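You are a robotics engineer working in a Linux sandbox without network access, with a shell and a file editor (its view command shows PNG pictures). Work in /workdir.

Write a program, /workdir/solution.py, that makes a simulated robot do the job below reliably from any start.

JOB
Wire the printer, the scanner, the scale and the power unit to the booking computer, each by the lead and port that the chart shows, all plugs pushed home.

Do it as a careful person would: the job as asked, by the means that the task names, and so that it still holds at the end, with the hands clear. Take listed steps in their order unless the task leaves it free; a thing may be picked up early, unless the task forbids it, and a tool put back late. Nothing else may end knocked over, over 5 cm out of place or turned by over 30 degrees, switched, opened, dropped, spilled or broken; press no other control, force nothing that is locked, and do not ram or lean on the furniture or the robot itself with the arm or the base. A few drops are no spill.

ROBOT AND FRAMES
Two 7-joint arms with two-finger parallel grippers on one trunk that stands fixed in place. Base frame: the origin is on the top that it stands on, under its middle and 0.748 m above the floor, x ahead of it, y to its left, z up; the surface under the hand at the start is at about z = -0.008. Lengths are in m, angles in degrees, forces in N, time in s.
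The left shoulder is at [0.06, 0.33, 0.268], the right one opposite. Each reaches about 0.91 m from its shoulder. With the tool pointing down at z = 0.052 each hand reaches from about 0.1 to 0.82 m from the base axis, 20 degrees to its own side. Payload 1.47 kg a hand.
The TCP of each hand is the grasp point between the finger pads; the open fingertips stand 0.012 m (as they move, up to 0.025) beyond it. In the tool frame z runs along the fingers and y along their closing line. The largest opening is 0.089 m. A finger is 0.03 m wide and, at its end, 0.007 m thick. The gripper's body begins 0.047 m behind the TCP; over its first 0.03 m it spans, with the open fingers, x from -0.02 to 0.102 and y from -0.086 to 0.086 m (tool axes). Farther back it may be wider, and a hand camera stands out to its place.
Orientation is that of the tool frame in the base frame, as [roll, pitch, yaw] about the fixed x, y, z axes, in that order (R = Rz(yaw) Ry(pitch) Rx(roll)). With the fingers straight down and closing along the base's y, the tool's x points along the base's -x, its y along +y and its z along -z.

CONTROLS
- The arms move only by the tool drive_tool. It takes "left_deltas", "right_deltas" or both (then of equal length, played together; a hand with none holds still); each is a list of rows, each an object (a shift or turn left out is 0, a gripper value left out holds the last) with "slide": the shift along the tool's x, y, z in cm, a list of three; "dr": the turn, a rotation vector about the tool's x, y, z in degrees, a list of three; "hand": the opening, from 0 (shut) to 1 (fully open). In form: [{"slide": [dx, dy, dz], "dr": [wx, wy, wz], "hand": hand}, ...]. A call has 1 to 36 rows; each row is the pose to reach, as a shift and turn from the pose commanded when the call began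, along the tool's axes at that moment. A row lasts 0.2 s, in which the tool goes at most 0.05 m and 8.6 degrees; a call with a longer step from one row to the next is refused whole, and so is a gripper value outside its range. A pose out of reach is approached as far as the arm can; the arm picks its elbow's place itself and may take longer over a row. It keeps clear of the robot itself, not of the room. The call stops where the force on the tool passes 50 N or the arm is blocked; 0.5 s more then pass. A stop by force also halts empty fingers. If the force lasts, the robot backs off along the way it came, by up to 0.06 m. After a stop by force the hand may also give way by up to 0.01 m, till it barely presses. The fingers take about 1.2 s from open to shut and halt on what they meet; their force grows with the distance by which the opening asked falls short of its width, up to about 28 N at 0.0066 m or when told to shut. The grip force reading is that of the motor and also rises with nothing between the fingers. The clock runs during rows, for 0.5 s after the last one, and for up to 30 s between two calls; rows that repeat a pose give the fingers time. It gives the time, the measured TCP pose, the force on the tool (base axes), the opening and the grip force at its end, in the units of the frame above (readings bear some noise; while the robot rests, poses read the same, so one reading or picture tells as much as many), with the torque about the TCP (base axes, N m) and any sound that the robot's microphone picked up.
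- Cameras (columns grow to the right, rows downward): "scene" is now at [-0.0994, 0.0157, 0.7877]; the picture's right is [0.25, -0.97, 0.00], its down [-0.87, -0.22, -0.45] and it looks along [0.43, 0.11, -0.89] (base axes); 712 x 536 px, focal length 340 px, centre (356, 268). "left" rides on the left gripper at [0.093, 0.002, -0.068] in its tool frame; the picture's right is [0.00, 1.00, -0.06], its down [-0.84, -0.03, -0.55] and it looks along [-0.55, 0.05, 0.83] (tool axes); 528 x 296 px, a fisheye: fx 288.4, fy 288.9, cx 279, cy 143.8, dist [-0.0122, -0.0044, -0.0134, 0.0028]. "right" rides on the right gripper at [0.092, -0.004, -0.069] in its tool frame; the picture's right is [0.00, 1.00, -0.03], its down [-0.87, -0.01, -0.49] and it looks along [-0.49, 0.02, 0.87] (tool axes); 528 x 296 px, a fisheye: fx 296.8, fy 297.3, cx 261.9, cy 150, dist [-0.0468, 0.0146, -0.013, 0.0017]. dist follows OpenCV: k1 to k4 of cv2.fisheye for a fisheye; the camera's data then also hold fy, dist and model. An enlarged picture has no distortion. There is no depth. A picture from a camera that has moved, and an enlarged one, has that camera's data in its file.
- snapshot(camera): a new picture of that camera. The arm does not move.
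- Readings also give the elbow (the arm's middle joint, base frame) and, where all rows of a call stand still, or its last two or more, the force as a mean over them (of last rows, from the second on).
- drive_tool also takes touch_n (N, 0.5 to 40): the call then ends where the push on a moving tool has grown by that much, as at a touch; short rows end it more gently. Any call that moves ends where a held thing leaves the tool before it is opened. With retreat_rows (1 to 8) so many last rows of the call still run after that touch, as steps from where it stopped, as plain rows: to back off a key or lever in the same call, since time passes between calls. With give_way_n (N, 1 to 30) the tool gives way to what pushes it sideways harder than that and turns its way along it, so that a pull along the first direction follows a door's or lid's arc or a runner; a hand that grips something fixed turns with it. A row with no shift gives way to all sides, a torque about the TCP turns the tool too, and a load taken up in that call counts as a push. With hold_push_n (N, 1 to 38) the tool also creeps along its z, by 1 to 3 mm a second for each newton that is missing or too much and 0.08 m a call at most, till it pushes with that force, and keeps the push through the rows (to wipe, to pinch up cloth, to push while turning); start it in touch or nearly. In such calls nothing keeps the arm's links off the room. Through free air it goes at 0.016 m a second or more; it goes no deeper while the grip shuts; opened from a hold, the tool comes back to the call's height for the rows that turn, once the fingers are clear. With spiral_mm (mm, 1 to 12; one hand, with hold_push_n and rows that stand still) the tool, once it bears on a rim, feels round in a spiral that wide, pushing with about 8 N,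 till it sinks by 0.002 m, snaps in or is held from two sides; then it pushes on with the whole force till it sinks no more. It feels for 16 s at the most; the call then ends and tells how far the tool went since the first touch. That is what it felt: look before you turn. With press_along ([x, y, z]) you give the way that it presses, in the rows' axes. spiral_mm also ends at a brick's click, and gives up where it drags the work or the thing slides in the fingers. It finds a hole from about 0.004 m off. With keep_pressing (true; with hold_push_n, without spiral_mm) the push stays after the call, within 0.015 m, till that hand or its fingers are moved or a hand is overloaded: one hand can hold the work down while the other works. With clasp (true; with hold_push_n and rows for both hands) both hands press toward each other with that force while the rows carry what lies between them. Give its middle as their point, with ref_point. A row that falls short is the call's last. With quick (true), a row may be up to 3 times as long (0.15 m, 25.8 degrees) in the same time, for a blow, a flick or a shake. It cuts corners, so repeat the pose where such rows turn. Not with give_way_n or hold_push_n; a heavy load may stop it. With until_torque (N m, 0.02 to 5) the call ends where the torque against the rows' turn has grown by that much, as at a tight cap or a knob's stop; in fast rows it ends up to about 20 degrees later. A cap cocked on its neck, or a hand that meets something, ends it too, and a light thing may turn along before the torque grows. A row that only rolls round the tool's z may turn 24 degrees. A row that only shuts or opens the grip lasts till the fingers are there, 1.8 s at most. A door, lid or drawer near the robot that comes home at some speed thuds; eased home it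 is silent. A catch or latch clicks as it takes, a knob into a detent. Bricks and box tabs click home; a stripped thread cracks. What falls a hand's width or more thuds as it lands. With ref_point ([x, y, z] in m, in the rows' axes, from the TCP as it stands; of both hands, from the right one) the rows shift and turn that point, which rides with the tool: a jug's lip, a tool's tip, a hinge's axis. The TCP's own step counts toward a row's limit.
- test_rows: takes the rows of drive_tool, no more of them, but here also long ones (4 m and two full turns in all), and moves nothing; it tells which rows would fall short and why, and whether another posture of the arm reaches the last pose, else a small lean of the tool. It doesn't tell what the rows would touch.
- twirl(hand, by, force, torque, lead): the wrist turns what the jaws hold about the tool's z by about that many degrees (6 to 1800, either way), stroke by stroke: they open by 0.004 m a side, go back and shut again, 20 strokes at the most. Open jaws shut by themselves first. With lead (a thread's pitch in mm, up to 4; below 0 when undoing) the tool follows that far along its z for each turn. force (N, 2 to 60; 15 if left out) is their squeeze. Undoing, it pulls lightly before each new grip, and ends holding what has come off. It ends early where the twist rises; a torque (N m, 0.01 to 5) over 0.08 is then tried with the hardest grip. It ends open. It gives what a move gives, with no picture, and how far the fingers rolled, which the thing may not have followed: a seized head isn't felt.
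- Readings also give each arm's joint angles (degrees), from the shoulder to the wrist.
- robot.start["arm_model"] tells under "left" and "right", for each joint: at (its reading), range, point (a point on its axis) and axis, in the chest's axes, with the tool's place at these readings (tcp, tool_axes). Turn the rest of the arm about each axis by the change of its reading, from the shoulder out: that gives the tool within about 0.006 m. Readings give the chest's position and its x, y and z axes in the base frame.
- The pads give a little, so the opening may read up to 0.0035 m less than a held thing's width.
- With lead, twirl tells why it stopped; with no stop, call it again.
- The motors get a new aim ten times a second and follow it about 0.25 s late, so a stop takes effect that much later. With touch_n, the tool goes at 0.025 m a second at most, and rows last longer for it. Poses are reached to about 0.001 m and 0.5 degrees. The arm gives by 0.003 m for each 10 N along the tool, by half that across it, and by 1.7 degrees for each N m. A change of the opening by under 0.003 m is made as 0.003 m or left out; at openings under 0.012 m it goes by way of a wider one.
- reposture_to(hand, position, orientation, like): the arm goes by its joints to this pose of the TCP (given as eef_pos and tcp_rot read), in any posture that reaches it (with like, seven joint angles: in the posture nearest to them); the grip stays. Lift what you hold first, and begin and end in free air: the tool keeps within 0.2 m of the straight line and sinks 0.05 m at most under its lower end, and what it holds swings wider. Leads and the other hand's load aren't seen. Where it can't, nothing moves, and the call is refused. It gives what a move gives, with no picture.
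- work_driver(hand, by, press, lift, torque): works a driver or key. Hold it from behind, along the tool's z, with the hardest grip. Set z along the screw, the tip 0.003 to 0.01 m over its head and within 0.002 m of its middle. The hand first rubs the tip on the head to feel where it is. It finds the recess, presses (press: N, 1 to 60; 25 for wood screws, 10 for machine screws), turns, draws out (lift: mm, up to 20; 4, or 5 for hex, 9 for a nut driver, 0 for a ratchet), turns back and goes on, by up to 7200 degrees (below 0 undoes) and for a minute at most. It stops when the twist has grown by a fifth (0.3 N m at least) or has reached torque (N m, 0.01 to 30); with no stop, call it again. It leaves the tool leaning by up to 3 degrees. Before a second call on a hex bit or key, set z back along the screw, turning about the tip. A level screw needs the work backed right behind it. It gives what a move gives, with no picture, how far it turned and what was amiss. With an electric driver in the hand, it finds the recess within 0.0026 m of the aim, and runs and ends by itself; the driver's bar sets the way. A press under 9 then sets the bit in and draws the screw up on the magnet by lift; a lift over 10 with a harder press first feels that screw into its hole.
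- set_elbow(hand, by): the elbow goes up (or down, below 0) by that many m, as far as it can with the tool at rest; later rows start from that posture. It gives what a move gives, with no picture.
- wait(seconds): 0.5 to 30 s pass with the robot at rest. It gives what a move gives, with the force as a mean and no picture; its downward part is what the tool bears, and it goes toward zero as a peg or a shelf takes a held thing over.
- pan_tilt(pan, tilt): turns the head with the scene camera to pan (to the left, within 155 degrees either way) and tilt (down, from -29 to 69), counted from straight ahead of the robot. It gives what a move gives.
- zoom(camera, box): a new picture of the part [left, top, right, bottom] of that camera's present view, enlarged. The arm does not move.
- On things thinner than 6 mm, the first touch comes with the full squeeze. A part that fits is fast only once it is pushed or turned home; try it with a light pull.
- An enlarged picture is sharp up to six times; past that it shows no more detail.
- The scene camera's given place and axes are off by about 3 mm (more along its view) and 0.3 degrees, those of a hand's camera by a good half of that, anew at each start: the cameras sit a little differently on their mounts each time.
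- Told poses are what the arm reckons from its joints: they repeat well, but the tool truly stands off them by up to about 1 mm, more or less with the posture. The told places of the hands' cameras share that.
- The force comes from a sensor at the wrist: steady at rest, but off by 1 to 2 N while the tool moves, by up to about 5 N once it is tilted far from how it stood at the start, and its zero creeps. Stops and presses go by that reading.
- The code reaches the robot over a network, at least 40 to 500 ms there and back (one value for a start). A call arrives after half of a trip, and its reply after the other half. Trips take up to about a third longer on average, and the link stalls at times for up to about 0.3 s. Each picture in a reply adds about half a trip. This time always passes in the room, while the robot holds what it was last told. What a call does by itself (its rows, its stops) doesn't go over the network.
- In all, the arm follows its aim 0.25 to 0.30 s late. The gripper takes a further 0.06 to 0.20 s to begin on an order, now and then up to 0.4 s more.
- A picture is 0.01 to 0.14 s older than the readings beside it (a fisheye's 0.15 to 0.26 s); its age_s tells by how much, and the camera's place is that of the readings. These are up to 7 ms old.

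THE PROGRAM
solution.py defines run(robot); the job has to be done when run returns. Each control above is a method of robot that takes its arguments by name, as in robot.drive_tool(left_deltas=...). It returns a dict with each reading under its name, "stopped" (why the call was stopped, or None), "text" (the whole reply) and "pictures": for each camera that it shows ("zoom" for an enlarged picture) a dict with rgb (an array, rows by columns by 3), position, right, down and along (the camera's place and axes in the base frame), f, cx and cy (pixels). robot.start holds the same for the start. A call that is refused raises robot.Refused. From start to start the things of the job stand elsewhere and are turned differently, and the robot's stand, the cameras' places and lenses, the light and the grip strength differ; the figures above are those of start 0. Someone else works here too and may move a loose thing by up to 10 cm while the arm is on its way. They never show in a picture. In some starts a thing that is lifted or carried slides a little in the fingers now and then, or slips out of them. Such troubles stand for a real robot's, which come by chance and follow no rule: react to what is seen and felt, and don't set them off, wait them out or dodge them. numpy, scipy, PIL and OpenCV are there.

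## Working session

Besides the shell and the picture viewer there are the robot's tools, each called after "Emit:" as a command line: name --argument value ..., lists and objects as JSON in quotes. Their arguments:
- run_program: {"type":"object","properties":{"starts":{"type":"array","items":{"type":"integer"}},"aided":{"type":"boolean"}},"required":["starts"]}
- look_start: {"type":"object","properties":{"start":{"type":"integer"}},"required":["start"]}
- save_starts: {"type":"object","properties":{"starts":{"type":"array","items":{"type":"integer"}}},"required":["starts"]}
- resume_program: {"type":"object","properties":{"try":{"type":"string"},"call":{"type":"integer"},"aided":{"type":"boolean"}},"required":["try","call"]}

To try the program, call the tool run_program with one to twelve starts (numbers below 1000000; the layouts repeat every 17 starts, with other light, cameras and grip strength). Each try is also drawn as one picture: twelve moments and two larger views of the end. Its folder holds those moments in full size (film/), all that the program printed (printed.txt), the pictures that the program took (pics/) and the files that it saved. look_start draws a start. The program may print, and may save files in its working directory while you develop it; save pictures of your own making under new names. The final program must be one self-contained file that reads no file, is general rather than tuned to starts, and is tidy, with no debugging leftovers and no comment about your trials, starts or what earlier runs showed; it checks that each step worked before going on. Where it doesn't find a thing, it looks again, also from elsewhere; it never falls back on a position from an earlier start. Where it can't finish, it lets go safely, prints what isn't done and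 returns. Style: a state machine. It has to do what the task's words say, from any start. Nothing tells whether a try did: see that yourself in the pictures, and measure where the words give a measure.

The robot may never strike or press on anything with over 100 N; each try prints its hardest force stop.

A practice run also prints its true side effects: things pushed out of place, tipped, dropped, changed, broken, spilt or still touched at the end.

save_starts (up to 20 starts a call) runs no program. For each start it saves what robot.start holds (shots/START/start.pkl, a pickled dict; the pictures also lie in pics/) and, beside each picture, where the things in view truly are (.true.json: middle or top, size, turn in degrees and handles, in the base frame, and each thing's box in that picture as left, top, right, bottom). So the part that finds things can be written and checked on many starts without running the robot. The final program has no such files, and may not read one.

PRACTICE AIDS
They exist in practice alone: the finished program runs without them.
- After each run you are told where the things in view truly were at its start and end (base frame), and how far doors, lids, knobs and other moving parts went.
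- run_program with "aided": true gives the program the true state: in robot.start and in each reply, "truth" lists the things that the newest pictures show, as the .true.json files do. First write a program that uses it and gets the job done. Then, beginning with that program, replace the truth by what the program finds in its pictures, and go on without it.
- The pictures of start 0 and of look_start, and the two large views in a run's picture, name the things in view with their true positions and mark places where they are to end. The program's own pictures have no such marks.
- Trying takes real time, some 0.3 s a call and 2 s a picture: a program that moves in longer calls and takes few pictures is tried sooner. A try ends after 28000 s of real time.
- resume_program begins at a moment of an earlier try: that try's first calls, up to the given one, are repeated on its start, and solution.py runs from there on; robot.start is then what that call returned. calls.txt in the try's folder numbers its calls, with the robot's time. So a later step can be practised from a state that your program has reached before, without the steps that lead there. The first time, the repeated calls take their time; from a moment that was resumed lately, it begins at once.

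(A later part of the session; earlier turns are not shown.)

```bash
        SAVE("cord", view, lead.colour, piece.origin, piece.heading); TRACE("reel", piece.origin.round(3), shift.round(3))
        piece = view.best(lead.cord, piece.world(level_grid(steps, steps)), piece.heading + np.arange(-18, 19, 6), FAINT)
        if not piece:
            raise StepFailed(f"the {lead.colour} cord is no longer there")
        *poses, end = route(piece, shift, degrees)
        self.come_down(*poses[0], CORD + 0.009)
        arm.grip(0.0)
        if not 0.001 < arm.gap < 1.5 * CORD:
            raise StepFailed("the cord is not in the fingers")
        self.carry(poses, step=0.008)
        self.way_back = [end]
        self.put_down(CORD + 0.012)
        return self.choose

    def fetch_plug(self):
        """Brings the plug in front of its port, a little lower."""
        end, port = self.pick_and_carry(), self.task
        self.way_back = [hold_at(port.place.moved(-0.095, 0, -z), 0, self.grip_height) for z in (PORT_HEIGHT, port.lead.height / 2)]
        self.arm.move(*end, touch_n=6)
        self.arm.settle(*end)
        return self.aim_plug

    # ------------------------------------------------------------ states: plugging in

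    def aim_plug(self):
        """Touches the front with the plug's tip, which tells how far it stands out, and finds the port above it."""
        place, lead, arm = self.task.place, self.task.lead, self.arm
        touching = arm.touch(0.026 * place.axes[:, 0])
        stands_out = -place.local(touching)[0] - lead.tip - FINGER_HALF_WIDTH
        arm.settle(touching - 0.0015 * place.axes[:, 0], tool(place.heading))
        view = self.cameras.close_up(arm, place.at(-0.01, 0, -0.012), 130)
        SAVE("aim", view, arm.pose, place.origin, place.heading, lead.colour, touching, self.grip_height, arm.reply.get("truth"))
        TRACE("out", round(stands_out * 1000, 1))
        if not 0.0005 < stands_out < 0.013:
            raise StepFailed("the plug's tip does not meet the front where it should")
        shift = find_port(view, place, lead, (0.007, 0.005)) if view.shows(place.at(z=0.002)) else np.zeros(3)
        self.mouth = place.moved(place.local(touching)[0], shift[1], self.grip_height - lead.height / 2)
        return self.push_plug

    def push_plug(self):
        """Pushes the plug in. Where its tip meets the rim, it tries again a little to one side."""
        for y, z in PROBES:
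            if self.press_in(self.mouth.moved(0, y, z)):
                TRACE("in at", y, z)
                return self.release_plug
        raise StepFailed("the plug does not go into its port")

    def release_plug(self):
        """Eases the push and lets go. The next overview shows whether the plug has stayed in."""
        arm, forward = self.arm, self.mouth.axes[:, 0]
        self.task.pushed, self.task.awkward, self.way_back = True, False, []
        arm.move(*arm.pose, rest=2)
        arm.grip(self.task.lead.opening)
        arm.move(arm.aim[0] + 0.03 * UP - 0.004 * forward, step=0.01)
        return self.choose

    # ------------------------------------------------------------ states: setbacks and the end

    def recover(self):
        """Puts down what is held, and goes on with a new look at the desk."""
        if self.task:
            self.task.failures += 1
        else:
            self.viewpoint += 1
        if self.way_back:
            self.put_down(self.arm.gap + 0.012)
        elif self.arm.gap > 0.001:
            self.arm.grip(self.arm.gap + 0.012)
        if self.setbacks > 6 * TRIES:
            return self.finish
        return self.choose if self.desk.row else self.feel_desk if self.desk.ports else self.survey

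    def finish(self):
        """Takes the hands away and tells what is not done."""
        for arm in self.arms:
            try:
                arm.park()
            except (StepFailed, self.robot.Refused) as failure:
                print(f"The {arm.side} arm is not parked: {failure}")
        ports = self.desk.ports
        undone = [f"the {port.lead.colour} lead at the {port.device.name}" for port in ports if not port.done]
        print("All plugs are home." if ports and not undone else f"Not done: {', '.join(undone) or 'all the wiring'}.")

    # ------------------------------------------------------------ looking

    def look_from_above(self, with_chart=False):
        """Parks the arms and takes a picture of the whole desk."""
        self.task = None
        for arm in sorted(self.arms, key=lambda arm: arm is not self.arm):
            self.park(arm)
        if self.viewpoint:
            pan, tilt = self.robot.start["head pan, tilt"]
            self.robot.pan_tilt(pan=pan + VIEWPOINTS[self.viewpoint % len(VIEWPOINTS)][1], tilt=tilt)
        self.desk.update(self.cameras.overview(with_chart))

    def look_at_device(self):
        device, guess, steps = self.task, self.task.place, np.arange(-0.1, 0.101, 0.01)
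        view = self.cameras.close_up(self.arm)
        place = view.best(device.shape, guess.world(level_grid(steps, steps)), guess.heading + np.arange(-24, 25, 12), 0.08, guess)
        SAVE("device", view, device.name, device.place.origin, device.place.heading)
        if not place:
            raise StepFailed(f"the {device.name} is no longer there")
        device.place, _ = view.edge_fit(device.shape, place, 0.001, 0.001)
        TRACE("look", (guess.local(device.place.origin)[:2] * 1000).round(1), round(device.place.heading - guess.heading, 1))

    def look_at_plug(self):
        """Finds the plug anew from just above. Gives the state to go on with if it does not lie as expected."""
        port, expected = self.task, self.plug
        view = self.close_view = self.cameras.close_up(self.arm, expected.origin)
        found = [(score, place) for score, place in self.desk.loose_plugs(view, port.lead)
                 if score > SURE or expected.distance(place.origin) < 0.02]
        SAVE("plug", view, port.lead.colour, self.plug.origin, self.plug.heading)
        self.plug = min((place for _, place in found), key=lambda place: expected.distance(place.origin), default=None)
        if self.plug:
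            self.plug, _ = view.edge_fit(port.lead.plug, self.plug, 0.0021, 0.0007)
            TRACE("plug", round(found[0][0], 2), (expected.local(self.plug.origin)[:2] * 1000).round(), round(wrap(self.plug.heading - expected.heading)), TRUTH(self))
            if expected.distance(self.plug.origin) < 0.03 and abs(wrap(self.plug.heading - expected.heading)) < 20:
                return None
        self.misses += 1
        return self.reel_in if self.misses > 2 else self.approach_plug if self.plug else self.search_plug

    # ------------------------------------------------------------ handling

    def next_device(self):
        """Takes up a device that does not stand against the rail yet, if there is one, and gives the state for it."""
        for device in self.desk.devices.values():
            if not device.done and device.failures < TRIES:
                self.task = device
                return self.lift_device if self.desk.far_from_slot(device) else self.seat_device
        return None

    def park(self, arm):
        """Where the work lies far to an arm's own side, that arm swings out to keep the chart in sight."""
        aside = np.clip(100 * self.cameras.middle * np.sign(arm.linkage.shoulder[1]) - 10, 0, 30)
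        arm.park(VIEWPOINTS[self.viewpoint % len(VIEWPOINTS)][0] - aside)

    def begin(self, routes, height=LOOKING_HEIGHT, arms=None):
        """Brings the arm that follows one of the routes most easily over its start. Tells which route it is."""
        routes = [[(np.array([*route[0][0][:2], height]), route[0][1])] + route for route in routes]
        options = [(strain, index, arm, angles) for index, route in enumerate(routes) for arm in arms or self.arms
                   for strain, angles in arm.linkage.starts([arm.over(*route[0])] + route)]
        for strain, index, arm, angles in sorted(options, key=lambda option: option[0])[:6]:
            idle = next(other for other in self.arms if other is not arm)
            if min(np.hypot(*(position - idle.linkage.shoulder)[:2]) for position, _ in routes[index]) < 0.28:
                idle.park(-60)
            else:
                self.park(idle)
            self.arm = arm
            TRACE("begin", arm.side, index, round(strain, 2), angles.round())
            if arm.take_posture(angles) and arm.can_follow(routes[index]):
                arm.move(*routes[index][0], gap=FULL_OPENING * (1 if height > LOOKING_HEIGHT else 0.5), rest=3)
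                return index
        raise StepFailed("neither arm gets there")

    def press_front(self, front):
        """Pushes on a device's front with the fingertips till it gives no more. Gives the point where they are then."""
        arm, forward = self.arm, front.axes[:, 0]
        axes, corner = tool(front.heading, 10), np.array([-FINGER_HALF_WIDTH, 0.0, FINGERTIP])
        start = front.at(-0.018) - axes @ corner
        arm.move((*start[:2], min(arm.aim[0][2], 0.2)), axes, gap=0.0)
        arm.move(start + 0.03 * UP)
        arm.move(start, touch_n=8, rest=2)
        free = arm.force
        if arm.drive(start + 0.06 * forward, touch_n=5):
            raise StepFailed("the device's front is not there")
        log = []
        for _ in range(60):
            point, force = arm.position + arm.pose[1] @ corner, (arm.force - free) @ front.axes
            in_line = self.desk.computer.done and self.desk.row.local(point)[0] > FRONT - 0.001
            log.append(f"{front.local(point)[0] * 1000:.1f}:{-force[0]:.0f}/{force[1]:.0f}")
            if -force[0] > (23 if in_line else 32) and (in_line or abs(force[1]) < 4):
                TRACE("press", " ".join(log))
                arm.move(arm.position - 0.018 * forward, axes)
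                arm.move(arm.aim[0] + 0.06 * UP)
                return point
            arm.drive(arm.aim[0] + front.axes @ (0.003 * (-force[0] < 32), 0.0003 * force[1], 0.0), step=0.0015)
        raise StepFailed("the device does not come to bear on the rail")

    def come_down(self, position, axes, gap):
        """Lowers the open fingers to a pose on the desk, or till they meet something."""
        arm = self.arm
        arm.move((*position[:2], arm.aim[0][2]), axes, gap=gap)
        arm.move(position + 0.06 * UP)
        arm.move(position + 0.02 * UP, touch_n=8)
        arm.settle(position + 0.02 * UP, axes)
        arm.drive(arm.aim[0] - 0.02 * UP, step=0.003, touch_n=4)

    def pick_and_carry(self, goal=None, degrees=0.0):
        """Takes the plug along its way, but for the last pose, which it gives.

        The fingers come down where no lead is and sweep along to the plug. Failing that, they stay above the leads.
        """
        arm, port, lead, forward = self.arm, self.task, self.task.lead, self.plug.axes[:, 0]
        port.awkward = True
        ahead = self.desk.landing(self.close_view, self.plug, lead, degrees)
        self.come_down(*hold_at(self.plug.moved(ahead or 0.0), degrees, LOW_HOLD + 0.0037 * (ahead is None)), lead.opening)
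        if ahead:
            hold = arm.aim[0] - ahead * forward
            arm.move(hold - 0.006 * np.sign(ahead) * forward, touch_n=10)
            arm.move(hold, rest=2)
        self.grip_height = arm.position[2] - self.desk.height
        TRACE("ahead", ahead and round(ahead * 1000), "tips", round((self.grip_height - FINGERTIP) * 1000, 1))
        if self.grip_height - FINGERTIP > lead.height - 0.0045:
            raise StepFailed("the fingers do not get down beside the plug")
        arm.grip(0.0)
        SAVE("held", self.cameras.close_up(arm, self.plug.at(0.0, 0, 0.006), 200), arm.pose, lead.colour, self.grip_height)
        self.check_grip()
        from_under = self.plug.moved(ahead - 0.012) if ahead and ahead < 0 else self.plug
        *poses, end = [hold_at(place, degrees, self.grip_height) for place in port.way(from_under, goal)]
        self.carry(poses, step=0.012, turn_step=6.0)
        self.check_grip()
        return end

    def check_grip(self):
        TRACE("gap", self.arm.gap) if abs(self.arm.gap - self.task.lead.width) > 0.0005 else None
        if not -0.002 < self.arm.gap - self.task.lead.width < 0.001:
            raise StepFailed("the plug is not squarely in the fingers")

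    def carry(self, poses, **pace):
        self.way_back = poses[:1]
        for pose in poses:
            self.arm.move(*pose, **pace)
            self.way_back.append(pose)

    def press_in(self, mouth):
        """Pushes the plug from where its tip is at the front, giving way to the sides. Tells whether it went home."""
        arm, axes = self.arm, tool(mouth.heading)
        arm.settle(mouth.at(-0.002), axes, step=0.005)
        free, before, snapped = arm.force, -1.0, False
        log = []
        for _ in range(45):
            force, advance = (arm.force - free) @ mouth.axes, mouth.local(arm.position)[0]
            snapped = snapped or "snap" in arm.reply["text"] or "click" in arm.reply["text"]
            log.append(f"{advance * 1000:.1f}:{-force[0]:.0f}{'*' * snapped}"); PUSHLOG(self, mouth, force)
            on_rim = -force[0] > 9 and advance < min(0.0035, before + 0.0003)
            if on_rim or -force[0] > (18 if snapped else 40):
                TRACE("blocked" if on_rim else "push", " ".join(log), (mouth.local(arm.position)[1:] * 1000).round(1))
                if snapped or advance > self.task.lead.tip - 0.0015:
                    return True
                break
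            straighten, before = rotation_matrix(0.7 * rotation_vector(axes @ arm.pose[1].T)), advance
            arm.move(arm.aim[0] + mouth.axes @ (0.0015, 0.0003 * force[1], 0.0002 * force[2]), straighten @ arm.aim[1], rest=2)
        arm.move(mouth.at(-0.002, *mouth.local(arm.position)[1:]), axes, step=0.003)
        return False

    def put_down(self, opening):
        """Takes what is held along the way back, lets go of it on the desk and lifts the hand off."""
        arm, ((position, axes), *between), self.way_back = self.arm, self.way_back, []
        for pose in reversed(between):
            if arm.gap < 0.001:
                return
            arm.drive(*pose, step=0.01, turn_step=5.0)
        arm.drive(position - 0.001 * UP, axes, step=0.003, touch_n=10)
        arm.grip(opening)
        arm.move(arm.aim[0] + 0.04 * UP, step=0.01)


def run(robot):
    Job(robot).run()
EOF
python - <<'EOF'
import sys; sys.path.insert(0,'/workdir/dev')
from ed import F
with F('c_arm') as f:
    f.r('''        return worst


FULL''','''        return worst

    def starts(self, route):
        """(strain, angles) of the easiest posture from which the route can be followed, for each way of holding the wrist."""
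        easiest = {}
        for angles in self.postures(*route[0]):
            kind, strain = (angles[5] > 0, angles[6] > 0), self.route_strain(angles, route)
            if strain < easiest.get(kind, (np.inf,))[0]:
                easiest[kind] = (strain, angles)
        return easiest.values()


FULL''')
    f.r('LOOKING_HEIGHT = 0.145','LOOKING_HEIGHT = 0.15')
with F('dbg') as f:
    f.r("def ABORT(job): return job.setbacks > 14","def ABORT(job, state): return state and state.__name__ == 'choose' and (job.setbacks > 10 or COUNT[0] > 1400)")
    f.r("return 'truth', (job.plug.local(t['centre']) * 1000).round(1), round(wrap(t['yaw'] + 90 - job.plug.heading), 1), t.get('tilt')","""e = job.plug.local(t['centre']) * 1000 - ((job.task.lead.tip * 1000 - 10) / 2, 0, job.task.lead.height * 500 + 1); a = wrap(t['yaw'] + 90 - job.plug.heading)
    return f"T{e.round(1)} {a:.1f} {t.get('tilt')}" if np.abs(e).max() > 2.5 or abs(a) > 3 else ''""")
EOF
sed -i "s/'d_cameras','e_job'/'d_cameras','e_desk','f_job'/" dev/build.py; python dev/build.py
cat > dev/lg.py <<'EOF'
# lg.py run start [from to] : compact log ; env V=1 verbose
import sys,re,glob,os
V=os.environ.get('V')
for st in sys.argv[2].split(','):
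  d=glob.glob(f'/workdir/runs/{sys.argv[1]}_start{st}')[0]; a,b=(int(sys.argv[3]),int(sys.argv[4])) if len(sys.argv)>3 else (0,1e9)
  out=f'== {st} (layout {int(st)%17}) '; on=False; last=''; opt=''
  for l in open(d+'/log.txt'):
    l=l.rstrip()
    if l[0].isdigit():
        w=l.split(); on=a<=int(w[0])<=b; t=' '.join(w[3:]); end=w[0]+' '+w[1]
        if '>' in t: t=t[0]+'>'+t.split('>')[1][:5]
        if on:
            if w[2]=='choose': last=''
            elif w[2]!='recover' and t!=last: out+=('\n' if '>' in t or V else ' ')+f'{w[0]} {t[:7]}: '+(opt if V else ''); last=t; opt=''
            if w[2] in('draw_plug_out','shift_plug','search_plug','lift_device','reel_in','push_home'): out+=w[2].split('_')[0].upper()+' '
    elif on:
        l=re.sub(r'\s+',' ',l).replace('[ ','[').replace(' ]',']').replace('. ',' ').replace('.]',']').strip(); w=l.split()
        if w[0]=='options': opt='('+l[8:]+') '; continue
        if w[0]=='words' and not V: continue
        if l.startswith('in at 0.0 0.0') or (w[0]=='landing' and not V): continue
        if w[0]=='push':
            s=[x for x in w if ':' in x]; i=[k for k,x in enumerate(s) if '*' in x]
            l=f"push {s[i[0]-1] if i else 'NOSNAP'} {s[-1]} {w[-2]} {w[-1]}"
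        if w[0]=='blocked': l='blk '+w[-3]
        if w[0]=='press':
            if not V: continue
            l=' '.join(w[:2]+w[-2:])
        if w[0]=='seated':
            if not V and abs(float(w[-4][1:]))<1.5: continue
        if not V:
            if w[0]=='look' and max(abs(float(x.strip('[]'))) for x in w[1:])<9: continue
            if w[0]=='port' and float(w[1])>0.6 and abs(float(w[3]))<2: continue
            if w[0]=='out' and 2.5<float(w[1])<8: continue
            if w[0]=='plug' and len(w)==5 and float(w[1])>.3 and max(abs(float(x.strip('[]'))) for x in w[2:])<12: continue
            if w[0]=='ahead' and w[1] in('0.0','0') and float(w[3])<2.5: continue
            if w[0] in('calibrate','desk'): continue
        if w[0]=='begin': l=f"{w[1][0].upper()}{float(w[3]):.0f}{'f' if float(w[-2])<0 else ''}"; out+=l+' '; continue
        if 'fall short' in l: l='short:'+l.split('(')[1][:45]
        out+=l[:120]+' | '
  print(out,end)
EOF
```

```text
1653 lines
```

```bash
cd /workdir && wc -l src/*.py && cat src/a_head.py
```

```text
   85 src/a_head.py
  436 src/b_vision.py
  252 src/c_arm.py
   64 src/d_cameras.py
   39 src/dbg.py
  256 src/e_desk.py
  513 src/f_job.py
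   19 src/t_common.py
 1664 total
"""Wires the printer, scanner, scale and power unit to the booking computer as the chart shows."""
import itertools
from contextlib import suppress
from dataclasses import dataclass
from functools import cached_property, lru_cache

import cv2
import numpy as np
from PIL import Image, ImageDraw, ImageFont
from scipy.optimize import linear_sum_assignment, minimize
from scipy.spatial.transform import Rotation

# ---------------------------------------------------------------- geometry

UP = np.array([0.0, 0.0, 1.0])
FINGERS_DOWN = np.diag([-1.0, 1.0, -1.0])


class StepFailed(Exception):
    """A step did not have the effect that it should have."""


def turn(axis, degrees):
    c, s = np.cos(np.radians(degrees)), np.sin(np.radians(degrees))
    i, j = {"x": (1, 2), "y": (2, 0), "z": (0, 1)}[axis]
    matrix = np.eye(3)
    matrix[i, i], matrix[i, j], matrix[j, i], matrix[j, j] = c, -s, s, c
    return matrix


def tool(heading, lean=0.0, roll=0.0):
    """Tool axes with the fingers down and the hand's camera looking along the heading."""
    return turn("z", heading) @ turn("x", roll) @ turn("y", -lean) @ FINGERS_DOWN


def wrap(degrees):
    return (degrees + 180.0) % 360.0 - 180.0


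def bearing(vector):
    return float(np.degrees(np.arctan2(vector[1], vector[0])))


def rotation_vector(matrix):
    return Rotation.from_matrix(matrix).as_rotvec(degrees=True)


def rotation_matrix(vector):
    return Rotation.from_rotvec(vector, degrees=True).as_matrix()


def poses_between(start, goal, step, turn_step):
    """Evenly spaced (position, axes) pairs after start, up to and with goal."""
    twist = rotation_vector(start[1].T @ goal[1])
    shift = goal[0] - start[0]
    count = int(np.ceil(max(np.linalg.norm(shift) / step, np.linalg.norm(twist) / turn_step, 1)))
    return [(start[0] + shift * k / count, start[1] @ rotation_matrix(twist * k / count))
            for k in range(1, count + 1)]


@dataclass(eq=False)
class Place:
    """A level frame: x runs along the heading and y to its left."""
    origin: np.ndarray
    heading: float

    @property
    def axes(self):
        return turn("z", self.heading)

    def at(self, x=0.0, y=0.0, z=0.0):
        return self.origin + self.axes @ (x, y, z)

    def world(self, points):
        return self.origin + np.asarray(points) @ self.axes.T

    def local(self, points):
        return (np.asarray(points) - self.origin) @ self.axes

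    def distance(self, point):
        return float(np.hypot(*(point - self.origin)[:2]))

    def moved(self, x=0.0, y=0.0, z=0.0, degrees=0.0):
        return Place(self.at(x, y, z), self.heading + degrees)
```

```bash
cd /workdir && cat src/b_vision.py
```

```text
# ---------------------------------------------------------------- what the things look like

# Each tone is a range of some of these logarithms: light (brightness against the desk's), red and blue (against
# green), tint (their distance from the desk's), above and below (a narrow thing's brightness against what lies
# round it), stripes (fine contrast).
SLACK = {"light": 0.13, "red": 0.06, "blue": 0.06, "tint": 0.05, "above": 0.06, "below": 0.10, "stripes": 0.015}
TONES = {
    "desk": {"light": (-0.70, 0.18), "tint": (0.0, 0.07)},
    "pale": {"light": (0.10, 2.0), "red": (-0.08, 0.10), "blue": (-0.20, 0.02)},
    "paper": {"light": (-0.30, 2.0), "red": (-0.06, 0.10), "blue": (-0.22, -0.02)},
    "shaded": {"light": (-0.60, 0.40), "red": (-0.10, 0.08), "blue": (-0.18, 0.02)},
    "grey": {"light": (-0.65, -0.08), "red": (-0.12, 0.02), "blue": (-0.06, 0.07)},
    "display": {"light": (-0.35, 0.20), "red": (-0.20, -0.06), "blue": (-0.30, -0.12)},
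    "slate": {"light": (-3.0, -0.15), "red": (-0.30, 0.05), "blue": (-0.10, 0.20)},
    "dark": {"light": (-3.0, -0.55), "red": (-0.25, 0.10), "blue": (-0.14, 0.13)},
    "blue": {"light": (-1.9, -0.30), "red": (-0.60, -0.12), "blue": (0.20, 0.70)},
    "red": {"light": (-2.3, -0.30), "red": (0.35, 4.0), "blue": (-0.50, 0.80)},
    "grille": {"light": (-1.5, -0.05), "stripes": (0.045, 1.0)},
    "WHITE": {"light": (-0.10, 2.0), "red": (-0.08, 0.10), "blue": (-0.18, 0.04), "above": (0.22, 9.0)},
    "BLACK": {"light": (-3.0, -0.35), "red": (-0.25, 0.15), "blue": (-0.18, 0.18), "below": (0.45, 9.0)},
    "ORANGE": {"light": (-1.0, 1.0), "red": (0.36, 2.0), "blue": (-4.0, -0.30)},
    "YELLOW": {"light": (-1.0, 1.0), "red": (-0.05, 0.26), "blue": (-4.0, -0.45)},
}
OFF_WHITE = np.array([0.985, 1.0, 0.965])


@dataclass
class Block:
    """A box with rounded edges, in its thing's frame. Its tones are those of its top and its sides."""
    x: tuple
    y: tuple
    z: tuple
    radius: float
    top: str
    side: str = None
    lean: float = 0.0
    outlined: bool = True

    def __post_init__(self):
        bounds = np.array([self.x, self.y, self.z], float)
        self.axes = turn("y", self.lean)
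        self.middle, self.half = self.axes @ bounds.mean(axis=1), np.diff(bounds)[:, 0] / 2

    def own(self, points):
        return (points - self.middle) @ self.axes

    def distance(self, points):
        return np.linalg.norm(np.maximum(np.abs(self.own(points)) - self.half, 0), axis=1)

    def corners(self, margin):
        return self.middle + np.array(list(itertools.product((1, -1), repeat=3))) * (self.half + margin) @ self.axes.T

    def hides(self, points, eye):
        points, eye = self.own(points), self.own(eye)
        rays, half = eye - points + 1e-12, self.half - 0.35 * self.radius
        first, second = (-half - points) / rays, (half - points) / rays
        enter, leave = np.minimum(first, second).max(axis=1), np.maximum(first, second).min(axis=1)
        return (enter < leave) & (leave > 1e-4)

    def faces(self, eye, spacing):
        """A tone and a grid of points for each face that looks toward the eye."""
        sight = self.own(eye) / np.linalg.norm(self.own(eye))
        spreads = [np.linspace(-1, 1, max(int(half / spacing), 4)) * max(half - 0.7 * spacing, 0.7 * half) for half in self.half]
        for axis, tone in enumerate((self.side, self.side, self.top)):
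            if tone and abs(sight[axis]) > 0.25 and np.delete(self.half, axis).min() > 0.002:
                grid = itertools.product(*spreads[:axis], [np.sign(sight[axis]) * self.half[axis]], *spreads[axis + 1:])
                yield tone, self.middle + np.array(list(grid)) @ self.axes.T

    def edges(self, eye, spacing):
        """Points along each edge in sight, the directions across it, and the tone inside if it is an outline."""
        eye, core = self.own(eye), np.maximum(self.half - self.radius, 0)
        for (i, j), signs in itertools.product(((0, 1), (0, 2), (1, 2)), itertools.product((1, -1), repeat=2)):
            along = 3 - i - j
            seen = [axis for axis, sign in zip((i, j), signs) if sign * eye[axis] > self.half[axis]]
            count = int(2 * core[along] / spacing)
            if not (self.outlined and seen and count):
                continue
            outward = np.zeros(3)
            outward[[i, j]] = signs
            points = outward * core + np.outer((np.arange(count) + 0.5) / count * 2 - 1, np.eye(3)[along] * core)
            across = np.cross(np.eye(3)[along], eye - points)
            across *= np.where(across @ outward < 0, -1, 1)[:, None] / np.linalg.norm(across, axis=1)[:, None]
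            points = points + self.radius * (across if len(seen) == 1 else outward / np.sqrt(2))
            tone = None if len(seen) == 2 else self.top if seen == [2] else self.side
            yield self.middle + points @ self.axes.T, across @ self.axes.T, tone


@dataclass
class Shape:
    """Blocks on the desk. x runs from a device's front to its back, and from a plug's cord to its tip."""
    blocks: list
    spacing: float = 0.008
    ground: str = None

    def in_sight(self, block, points, eye):
        hidden = [other.hides(points, eye) for other in self.blocks if other.radius and other is not block]
        return ~np.any(hidden + [np.zeros(len(points), bool)], axis=0)

    def edges(self, eye, blocks=None, spacing=None):
        for block in blocks or self.blocks:
            for points, across, tone in block.edges(eye, spacing or self.spacing):
                keep = self.in_sight(block, points, eye)
                yield points[keep], across[keep], tone

    def patches(self, eye):
        """Groups of (tone, points): one that should not show the tones, round the outline, then one for each block."""
        toned = [block for block in self.blocks if block.top or block.side]
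        groups = [[(tone, (points + self.spacing * across)[::2]) for points, across, tone in self.edges(eye, toned) if tone]]
        groups += [[(tone, points[self.in_sight(block, points, eye)]) for tone, points in block.faces(eye, self.spacing)] for block in toned]
        if self.ground:
            groups += [[(self.ground, (points + 1.5 * self.spacing * across)[np.sign(across[:, 1].round(2)) == side])
                        for points, across, tone in self.edges(eye, toned) if tone] for side in (1, -1)]
        return [[(tone, points) for tone, points in group if len(points)] for group in groups]


def span(width, middle=0.0):
    return middle - width / 2, middle + width / 2


DEPTH = 0.11
FRONT = -DEPTH / 2
PORT_HEIGHT = 0.036


def case(width, height, top, side):
    return Block(span(DEPTH), span(width), (0.004, height), 0.003, top, side)


def grille(width, height):
    return Block(span(0.06, 0.006), span(width), (height, height + 0.0005), 0.0, "grille")


DEVICES = {
    "COMPUTER": Shape([case(0.24, 0.064, None, "dark"), grille(0.203, 0.064)]),
    "PRINTER": Shape([case(0.13, 0.094, "paper", "shaded"),
                      Block(span(0.063, 0.016), span(0.104), (0.088, 0.111), 0.006, "grey"),
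                      Block(span(0.005, -0.032), span(0.088), (0.094, 0.0945), 0.0, None)]),
    "SCANNER": Shape([case(0.085, 0.064, "dark", "dark"),
                      Block(span(0.046, 0.030), span(0.072), (0.110, 0.166), 0.008, "dark", "dark"),
                      Block((0.006, 0.007), span(0.055), (0.116, 0.157), 0.0, None, "red")]),
    "SCALE": Shape([case(0.14, 0.064, "pale", "shaded"),
                    Block(span(0.070, 0.016), span(0.133), (0.066, 0.071), 0.0, "dark"),
                    Block(span(0.020, -0.038), span(0.060), (0.064, 0.0645), 0.0, "display")]),
    "POWER UNIT": Shape([case(0.08, 0.070, "blue", "blue"), grille(0.043, 0.070)]),
}
PORT_NAMES = ("PRINT", "SPARE", "SCAN", "SCALE", "POWER")
PORT_PITCH = 0.046
BODY = 0.028
CORD = 0.0045


@dataclass
class Lead:
    """The sizes of a lead's plugs and of the ports that take them."""
    colour: str
    width: float
    height: float
    tip: float
    tip_size: tuple
    port: tuple
    round_port: bool = False

    @property
    def opening(self):
        return self.width + 0.009

    @cached_property
    def plug(self):
        level, colour, (tip_width, tip_height) = self.height / 2, self.colour, self.tip_size
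        return Shape([Block(span(BODY), span(self.width), (0.0, self.height), 0.002, colour, colour),
                      Block((-0.034, -BODY / 2), span(0.0055), span(0.0055, level), 0.002, colour),
                      Block((BODY / 2, BODY / 2 + self.tip), span(tip_width), span(tip_height, level), 0.0, None)],
                     0.004, "desk")

    @cached_property
    def cord(self):
        return Shape([Block(span(0.03), span(CORD), (0.0, CORD), 0.002, self.colour)], 0.005, "desk")


LEADS = {lead.colour: lead for lead in (
    Lead("WHITE", 0.018, 0.011, 0.009, (0.012, 0.0045), (0.0144, 0.0067)),
    Lead("ORANGE", 0.018, 0.011, 0.009, (0.012, 0.0045), (0.0144, 0.0067)),
    Lead("YELLOW", 0.017, 0.014, 0.013, (0.0117, 0.008), (0.014, 0.0104)),
    Lead("BLACK", 0.013, 0.013, 0.010, (0.005, 0.005), (0.0077, 0.0077), True))}

CHART_LEAN = 30.0
CHART = Shape([Block((0.0, 0.003), span(0.42), (0.05, 0.306), 0.0, None, None, CHART_LEAN),
               Block((-0.0005, 0.0), (-0.06, 0.21), (0.05, 0.306), 0.0, None, "paper", CHART_LEAN, False),
               Block((-0.0005, 0.0), (-0.202, -0.072), (0.045, 0.263), 0.0, None, "slate", CHART_LEAN)], 0.01)
CHART_ROWS = 0.206 - 0.0463 * np.arange(4)


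# ---------------------------------------------------------------- pictures

def usual_colour(rgb):
    """The colour that most of these pixels are near to."""
    pixels = rgb.reshape(-1, 3)
    pixels = np.log(pixels[::max(len(pixels) // 3000, 1)] + 8.0)
    tones = np.c_[pixels.mean(axis=1) / 0.2, (pixels[:, 0] - pixels[:, 1]) / 0.035, (pixels[:, 2] - pixels[:, 1]) / 0.035]
    near = np.abs(tones[::15, None] - tones).max(axis=2) < 1
    return np.exp(np.median(pixels[near[near.sum(axis=1).argmax()]], axis=0)) - 8.0


class View:
    """A picture together with its camera."""

    def __init__(self, picture):
        self.picture = picture
        self.rgb = picture["rgb"].astype(np.float32)
        self.eye = np.array(picture["position"], float)
        self.axes = np.array([picture["right"], picture["down"], picture["along"]], float).T
        self.scale = picture["f"] * abs(self.axes[2, 2]) / self.eye[2]
        self.desk_colour, self.balance = None, np.ones(3)
        self.fingers = []
        self.maps = {}

    def project(self, points):
        camera = self.picture
        x, y, z = np.moveaxis((points - self.eye) @ self.axes, -1, 0)
        if camera.get("model") == "fisheye":
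            radius = np.hypot(x, y) + 1e-9
            angle = np.arctan2(radius, z)
            scale = angle * np.polyval([*camera["dist"][::-1], 1.0], angle ** 2) / radius
        else:
            scale = 1 / np.maximum(z, 1e-3)
        return camera["cx"] + camera["f"] * x * scale, camera["cy"] + camera.get("fy", camera["f"]) * y * scale

    def shows(self, points):
        column, row = self.project(points)
        return (column > 2) & (row > 2) & (column < self.rgb.shape[1] - 2) & (row < self.rgb.shape[0] - 2)

    def sample(self, image, points, border=cv2.BORDER_REPLICATE):
        column, row = (np.float32(value - 0.5) for value in self.project(points))
        return cv2.remap(image, column, row, cv2.INTER_LINEAR, borderMode=border)

    def blurred(self, image, point, size):
        """The image, smoothed over a length in metres at the point."""
        pixels = size * self.picture["f"] / np.linalg.norm(point - self.eye)
        return cv2.GaussianBlur(image, (0, 0), max(pixels, 0.5))

    def flatten(self, middle, right, up, width, height, pitch):
        """A rectangle in space as it looks from straight in front."""
        across, upward = np.meshgrid(np.arange(pitch - width, width, 2 * pitch) / 2, np.arange(height - pitch, -height, -2 * pitch) / 2)
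        return self.sample(self.blurred(self.rgb, middle, 0.4 * pitch), middle + across[..., None] * right + upward[..., None] * up)

    def without(self, image, solids):
        """The image with zeros where any of the convex solids, each given by its corners, would show."""
        image = np.array(image, np.float32)
        for corners in solids:
            cv2.fillConvexPoly(image, cv2.convexHull(np.int32(np.c_[self.project(corners)])), 0)
        return image

    def square(self, size):
        """A square of pixels that covers about that size on the desk."""
        return np.ones((int(size * self.scale / 2) * 2 + 1,) * 2, np.uint8)

    @cached_property
    def features(self):
        rgb = cv2.GaussianBlur(self.rgb, (0, 0), 0.6)
        logs, desk = (np.log(np.float32(colour) * np.float32(self.balance) + 4) for colour in (rgb, self.desk_colour))
        red, blue = logs[..., 0] - logs[..., 1], logs[..., 2] - logs[..., 1]
        light = np.log((rgb.mean(axis=2) + 1) / np.float32(self.desk_colour.mean()))
        contrast = cv2.GaussianBlur(np.abs(light - cv2.GaussianBlur(light, (0, 0), 0.002 * self.scale)), (0, 0), 0.0025 * self.scale)
        return {"light": light, "red": red, "blue": blue, "tint": np.hypot(red - desk[0] + desk[1], blue - desk[2] + desk[1]),
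                "above": cv2.morphologyEx(light, cv2.MORPH_TOPHAT, self.square(0.03)),
                "below": cv2.morphologyEx(light, cv2.MORPH_BLACKHAT, self.square(0.03)),
                "stripes": cv2.morphologyEx(contrast, cv2.MORPH_OPEN, self.square(0.02))}

    def likeness(self, tone):
        """For each pixel, from 0 to 1, how well it fits the tone."""
        if tone not in self.maps:
            misfit = sum(((self.features[name] - np.clip(self.features[name], *limits)) / SLACK[name]) ** 2
                         for name, limits in TONES[tone].items())
            self.maps[tone] = self.without(np.exp(-misfit), self.fingers)
        return self.maps[tone]

    def strands(self, colours):
        """For each pixel, from 0 to 1, how much it looks like a lead of one of the colours."""
        return np.minimum(np.max([self.likeness(colour) for colour in colours], axis=0), 1 - self.likeness("desk"))

    def tone_fit(self, shape, place, shifts):
        """How well the shape's tones are there, and end at its outline, for each shift of the place."""
        shares = []
        for group in shape.patches(place.local(self.eye)):
            found = [self.sample(self.likeness(tone), place.world(points) + shifts[:, None], cv2.BORDER_CONSTANT)
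                     for tone, points in group]
            shares.append(np.hstack(found).mean(axis=1) if found else np.full(len(shifts), 0.1))
        return (1 - 0.8 * shares[0]) * np.prod(np.add(shares[1:], 0.003), axis=0) ** 0.5

    def edge_fit(self, shape, place, reach, width):
        """Moves the place by up to about reach till the shape's edges lie on the picture's. Gives it with their strength."""
        image = self.blurred(np.sqrt(self.rgb / self.desk_colour.mean()).astype(np.float32),
                             place.world(shape.blocks[0].middle), 0.7 * width)
        points, across, _ = zip(*shape.edges(place.local(self.eye), spacing=min(shape.spacing, 3 * width)))
        points, across = np.vstack(points), np.vstack(across) * width
        shown = self.shows(place.world(points))
        if shown.mean() < 0.4:
            return place, 0.0
        pairs = np.stack([points + across, points - across])[:, shown]
        lever = np.radians(np.hypot(*shape.blocks[0].half[:2]))

        def strength(shifts, arc):
            turned = Place(place.origin, place.heading + arc / lever).world(pairs)
            outer, inner = (self.sample(image, side + shifts[:, None]) for side in turned)
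            step = np.linalg.norm(outer - inner, axis=2)
            return (step / (step + 0.15)).mean(axis=1, dtype=float)

        steps = np.arange(-round(reach / width), round(reach / width) + 1) * width
        shifts = level_grid(steps, steps)
        table = np.array([strength(shifts, arc) for arc in steps])
        arc, shift = np.unravel_index(table.argmax(), table.shape)
        start = np.array([*shifts[shift, :2], steps[arc]])
        best = minimize(lambda v: -strength(np.array([[v[0], v[1], 0.0]]), v[2])[0], start, method="Nelder-Mead",
                        options={"initial_simplex": start + 0.5 * width * np.eye(4, 3), "xatol": width / 20, "fatol": 1e-3})
        return Place(place.origin + (*best.x[:2], 0.0), place.heading + best.x[2] / lever), -best.fun

    def candidates(self, shape, spots, headings, count, least_fit=0.15):
        """The best places for the shape by its tones, among the spots and headings."""
        best = np.zeros((len(spots), 2))
        sectors = np.round(np.arctan2(*(spots - self.eye).T[1::-1]) / 0.3)
        for sector, heading in itertools.product(np.unique(sectors), headings):
            inside = np.flatnonzero(sectors == sector)
            middle = spots[inside].mean(axis=0)
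            fit = self.tone_fit(shape, Place(middle, heading), spots[inside] - middle)
            better = fit > best[inside, 0]
            best[inside[better]] = np.c_[fit, np.full(len(fit), heading)][better]
        for _ in range(count):
            if not len(spots) or best[:, 0].max() < least_fit:
                return
            index = best[:, 0].argmax()
            yield Place(spots[index], best[index, 1])
            best[np.linalg.norm(spots - spots[index], axis=1) < 3 * shape.spacing, 0] = 0

    def refine(self, shape, place):
        """(score, place) for the best fit of the shape near a place."""
        place, _ = self.edge_fit(shape, place, 1.2 * shape.spacing, 0.4 * shape.spacing)
        place, edges = self.edge_fit(shape, place, 0.25 * shape.spacing, 0.25 * shape.spacing)
        return edges * self.tone_fit(shape, place, np.zeros((1, 3)))[0], place

    def find(self, shape, spots, headings, count=3, guess=None):
        """(score, place) for the places where the shape seems to be, the best first."""
        steps = np.arange(-8, 9) * shape.spacing / 2
        near, turns = level_grid(steps, steps), np.arange(-9, 10, 3)
        places = [next(self.candidates(shape, place.world(near), place.heading + turns, 1), place)
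                  for place in self.candidates(shape, spots, headings, count)]
        found = sorted((self.refine(shape, place) for place in places + [guess] if place), key=lambda item: -item[0])
        return [(score, place) for rank, (score, place) in enumerate(found)
                if all(place.distance(better.origin) > 0.03 for _, better in found[:rank])]

    def best(self, shape, spots, headings, least_score, guess=None):
        found = self.find(shape, spots, headings, guess=guess)
        return found[0][1] if found and found[0][0] > least_score else None


def mosaic(whole, parts, enlargement):
    """One sharp picture from a pinhole camera's whole view and enlarged parts of it."""
    picture = {**whole, **{key: whole[key] * enlargement for key in ("f", "cx", "cy")}}
    rgb = cv2.resize(whole["rgb"], None, fx=enlargement, fy=enlargement, interpolation=cv2.INTER_CUBIC).astype(np.float32)
    for part in parts:
        scale = picture["f"] / part["f"]
        matrix = np.array([[scale, 0, picture["cx"] - 0.5 - scale * (part["cx"] - 0.5)],
                           [0, scale, picture["cy"] - 0.5 - scale * (part["cy"] - 0.5)]])
        rows, columns = (np.minimum(np.minimum(np.arange(n), np.arange(n)[::-1]) / 25, 1) for n in part["rgb"].shape[:2])
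        weight, sharp = (cv2.warpAffine(np.float32(image), matrix, rgb.shape[1::-1], flags=cv2.INTER_CUBIC)
                         for image in (np.outer(rows, columns), part["rgb"]))
        rgb += weight[..., None] * (sharp - rgb)
    return {**picture, "rgb": np.clip(rgb, 0, 255)}


def level_grid(xs, ys, z=0.0):
    return np.stack(np.meshgrid(xs, ys, [z], indexing="ij"), axis=-1).reshape(-1, 3)


def word_fit(patch, word, heights):
    """How much some part of the patch looks like the word, in letters that are so many pixels high."""
    sheet = Image.new("L", (600, 100))
    ImageDraw.Draw(sheet).text((20, 20), word, 255, ImageFont.load_default(60), stroke_width=1)
    left, top, right, bottom = sheet.getbbox()
    printed = np.float32(sheet.crop((left - 8, top - 6, right + 8, bottom + 6)))
    grey = cv2.GaussianBlur(patch.mean(axis=2), (0, 0), 1.0)
    fits = [0.0]
    for height, stretch in itertools.product(heights, np.arange(0.92, 1.15, 0.03)):
        scale = height / (bottom - top)
        model = cv2.GaussianBlur(cv2.resize(printed, None, fx=scale * stretch, fy=scale, interpolation=cv2.INTER_AREA), (0, 0), 1.0)
        if np.less_equal(model.shape, grey.shape).all():
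            fits.append(np.abs(cv2.matchTemplate(np.diff(grey), np.diff(model), cv2.TM_CCOEFF_NORMED)).max())
    return max(fits)


def read_words(patches, words, heights):
    """Which of the words stands in each patch, if each is used once at most."""
    fits = np.array([[word_fit(patch, word, heights) for word in words] for patch in patches])
    rows, columns = linear_sum_assignment(fits, maximize=True)
    TRACE("words", fits[rows, columns].round(2))
    if np.sum(fits[rows, columns] >= np.maximum(fits.max(axis=1), 0.62)) < min(len(patches), len(words) - 1):
        raise StepFailed("the writing could not be read")
    return [words[column] for column in columns]


def read_chart(view, place):
    """(device, colour of the lead, port of the computer) for each row of the chart."""
    right, up = -place.axes[:, 1], (place.axes @ turn("y", CHART_LEAN))[:, 2]

    def column(words, middle, rise, heights):
        patches = [view.flatten(place.origin + middle * right + (row + rise) * up, right, up, 0.15, 0.055, 0.001) for row in CHART_ROWS]
        return read_words(patches, words, heights)

    return list(zip(column(list(DEVICES)[1:], -0.133, 0.002, range(11, 20)), column(list(LEADS), 0.0, 0.012, range(12, 17)),
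                    column(PORT_NAMES, 0.137, -0.002, range(16, 22))))


def port_fit(view, port, lead, reach):
    """How strongly the rim of the lead's port shows, for shifts of its place along the front. Gives both."""
    half = np.array(lead.port) / 2 - 0.0006
    if lead.round_port:
        across = np.array([(np.cos(angle), np.sin(angle)) for angle in np.radians(np.arange(-41, 319, 360 / 40))])
        rim = across * half
    else:
        across = np.repeat([(1, 0), (0, 1), (-1, 0), (0, -1)], 10, axis=0)
        rim = (across + across[:, ::-1] * np.tile(np.linspace(-0.85, 0.85, 10), 4)[:, None]) * half
    shifts = level_grid(*(np.arange(-limit, limit + 1e-6, 0.0002) for limit in reach))[:, [2, 0, 1]]
    light = view.blurred(np.log(view.rgb.mean(axis=2) + 6), port.origin, 0.0002)
    on_rim, in_hole = (view.sample(light, port.world(np.insert(rim + offset * across, 0, 0, axis=1) + shifts[:, None]))
                       for offset in (0.0003, -0.0006))
    sides = np.tanh((on_rim - in_hole) / 0.3).reshape(len(shifts), 4, -1).mean(axis=2)
    return (sides.mean(axis=1) + sides.min(axis=1)) / 2, shifts


def find_port(view, port, lead, reach):
    """The shift from the supposed place of a port to the real one, in its own axes."""
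    fits, shifts = port_fit(view, port, lead, reach)
    TRACE("port", round(fits.max(), 2), (shifts[fits.argmax()] * 1000).round(1))
    if fits.max() < 0.3:
        raise StepFailed("a port is not where it should be")
    return shifts[fits > 0.95 * fits.max()].mean(axis=0)
```

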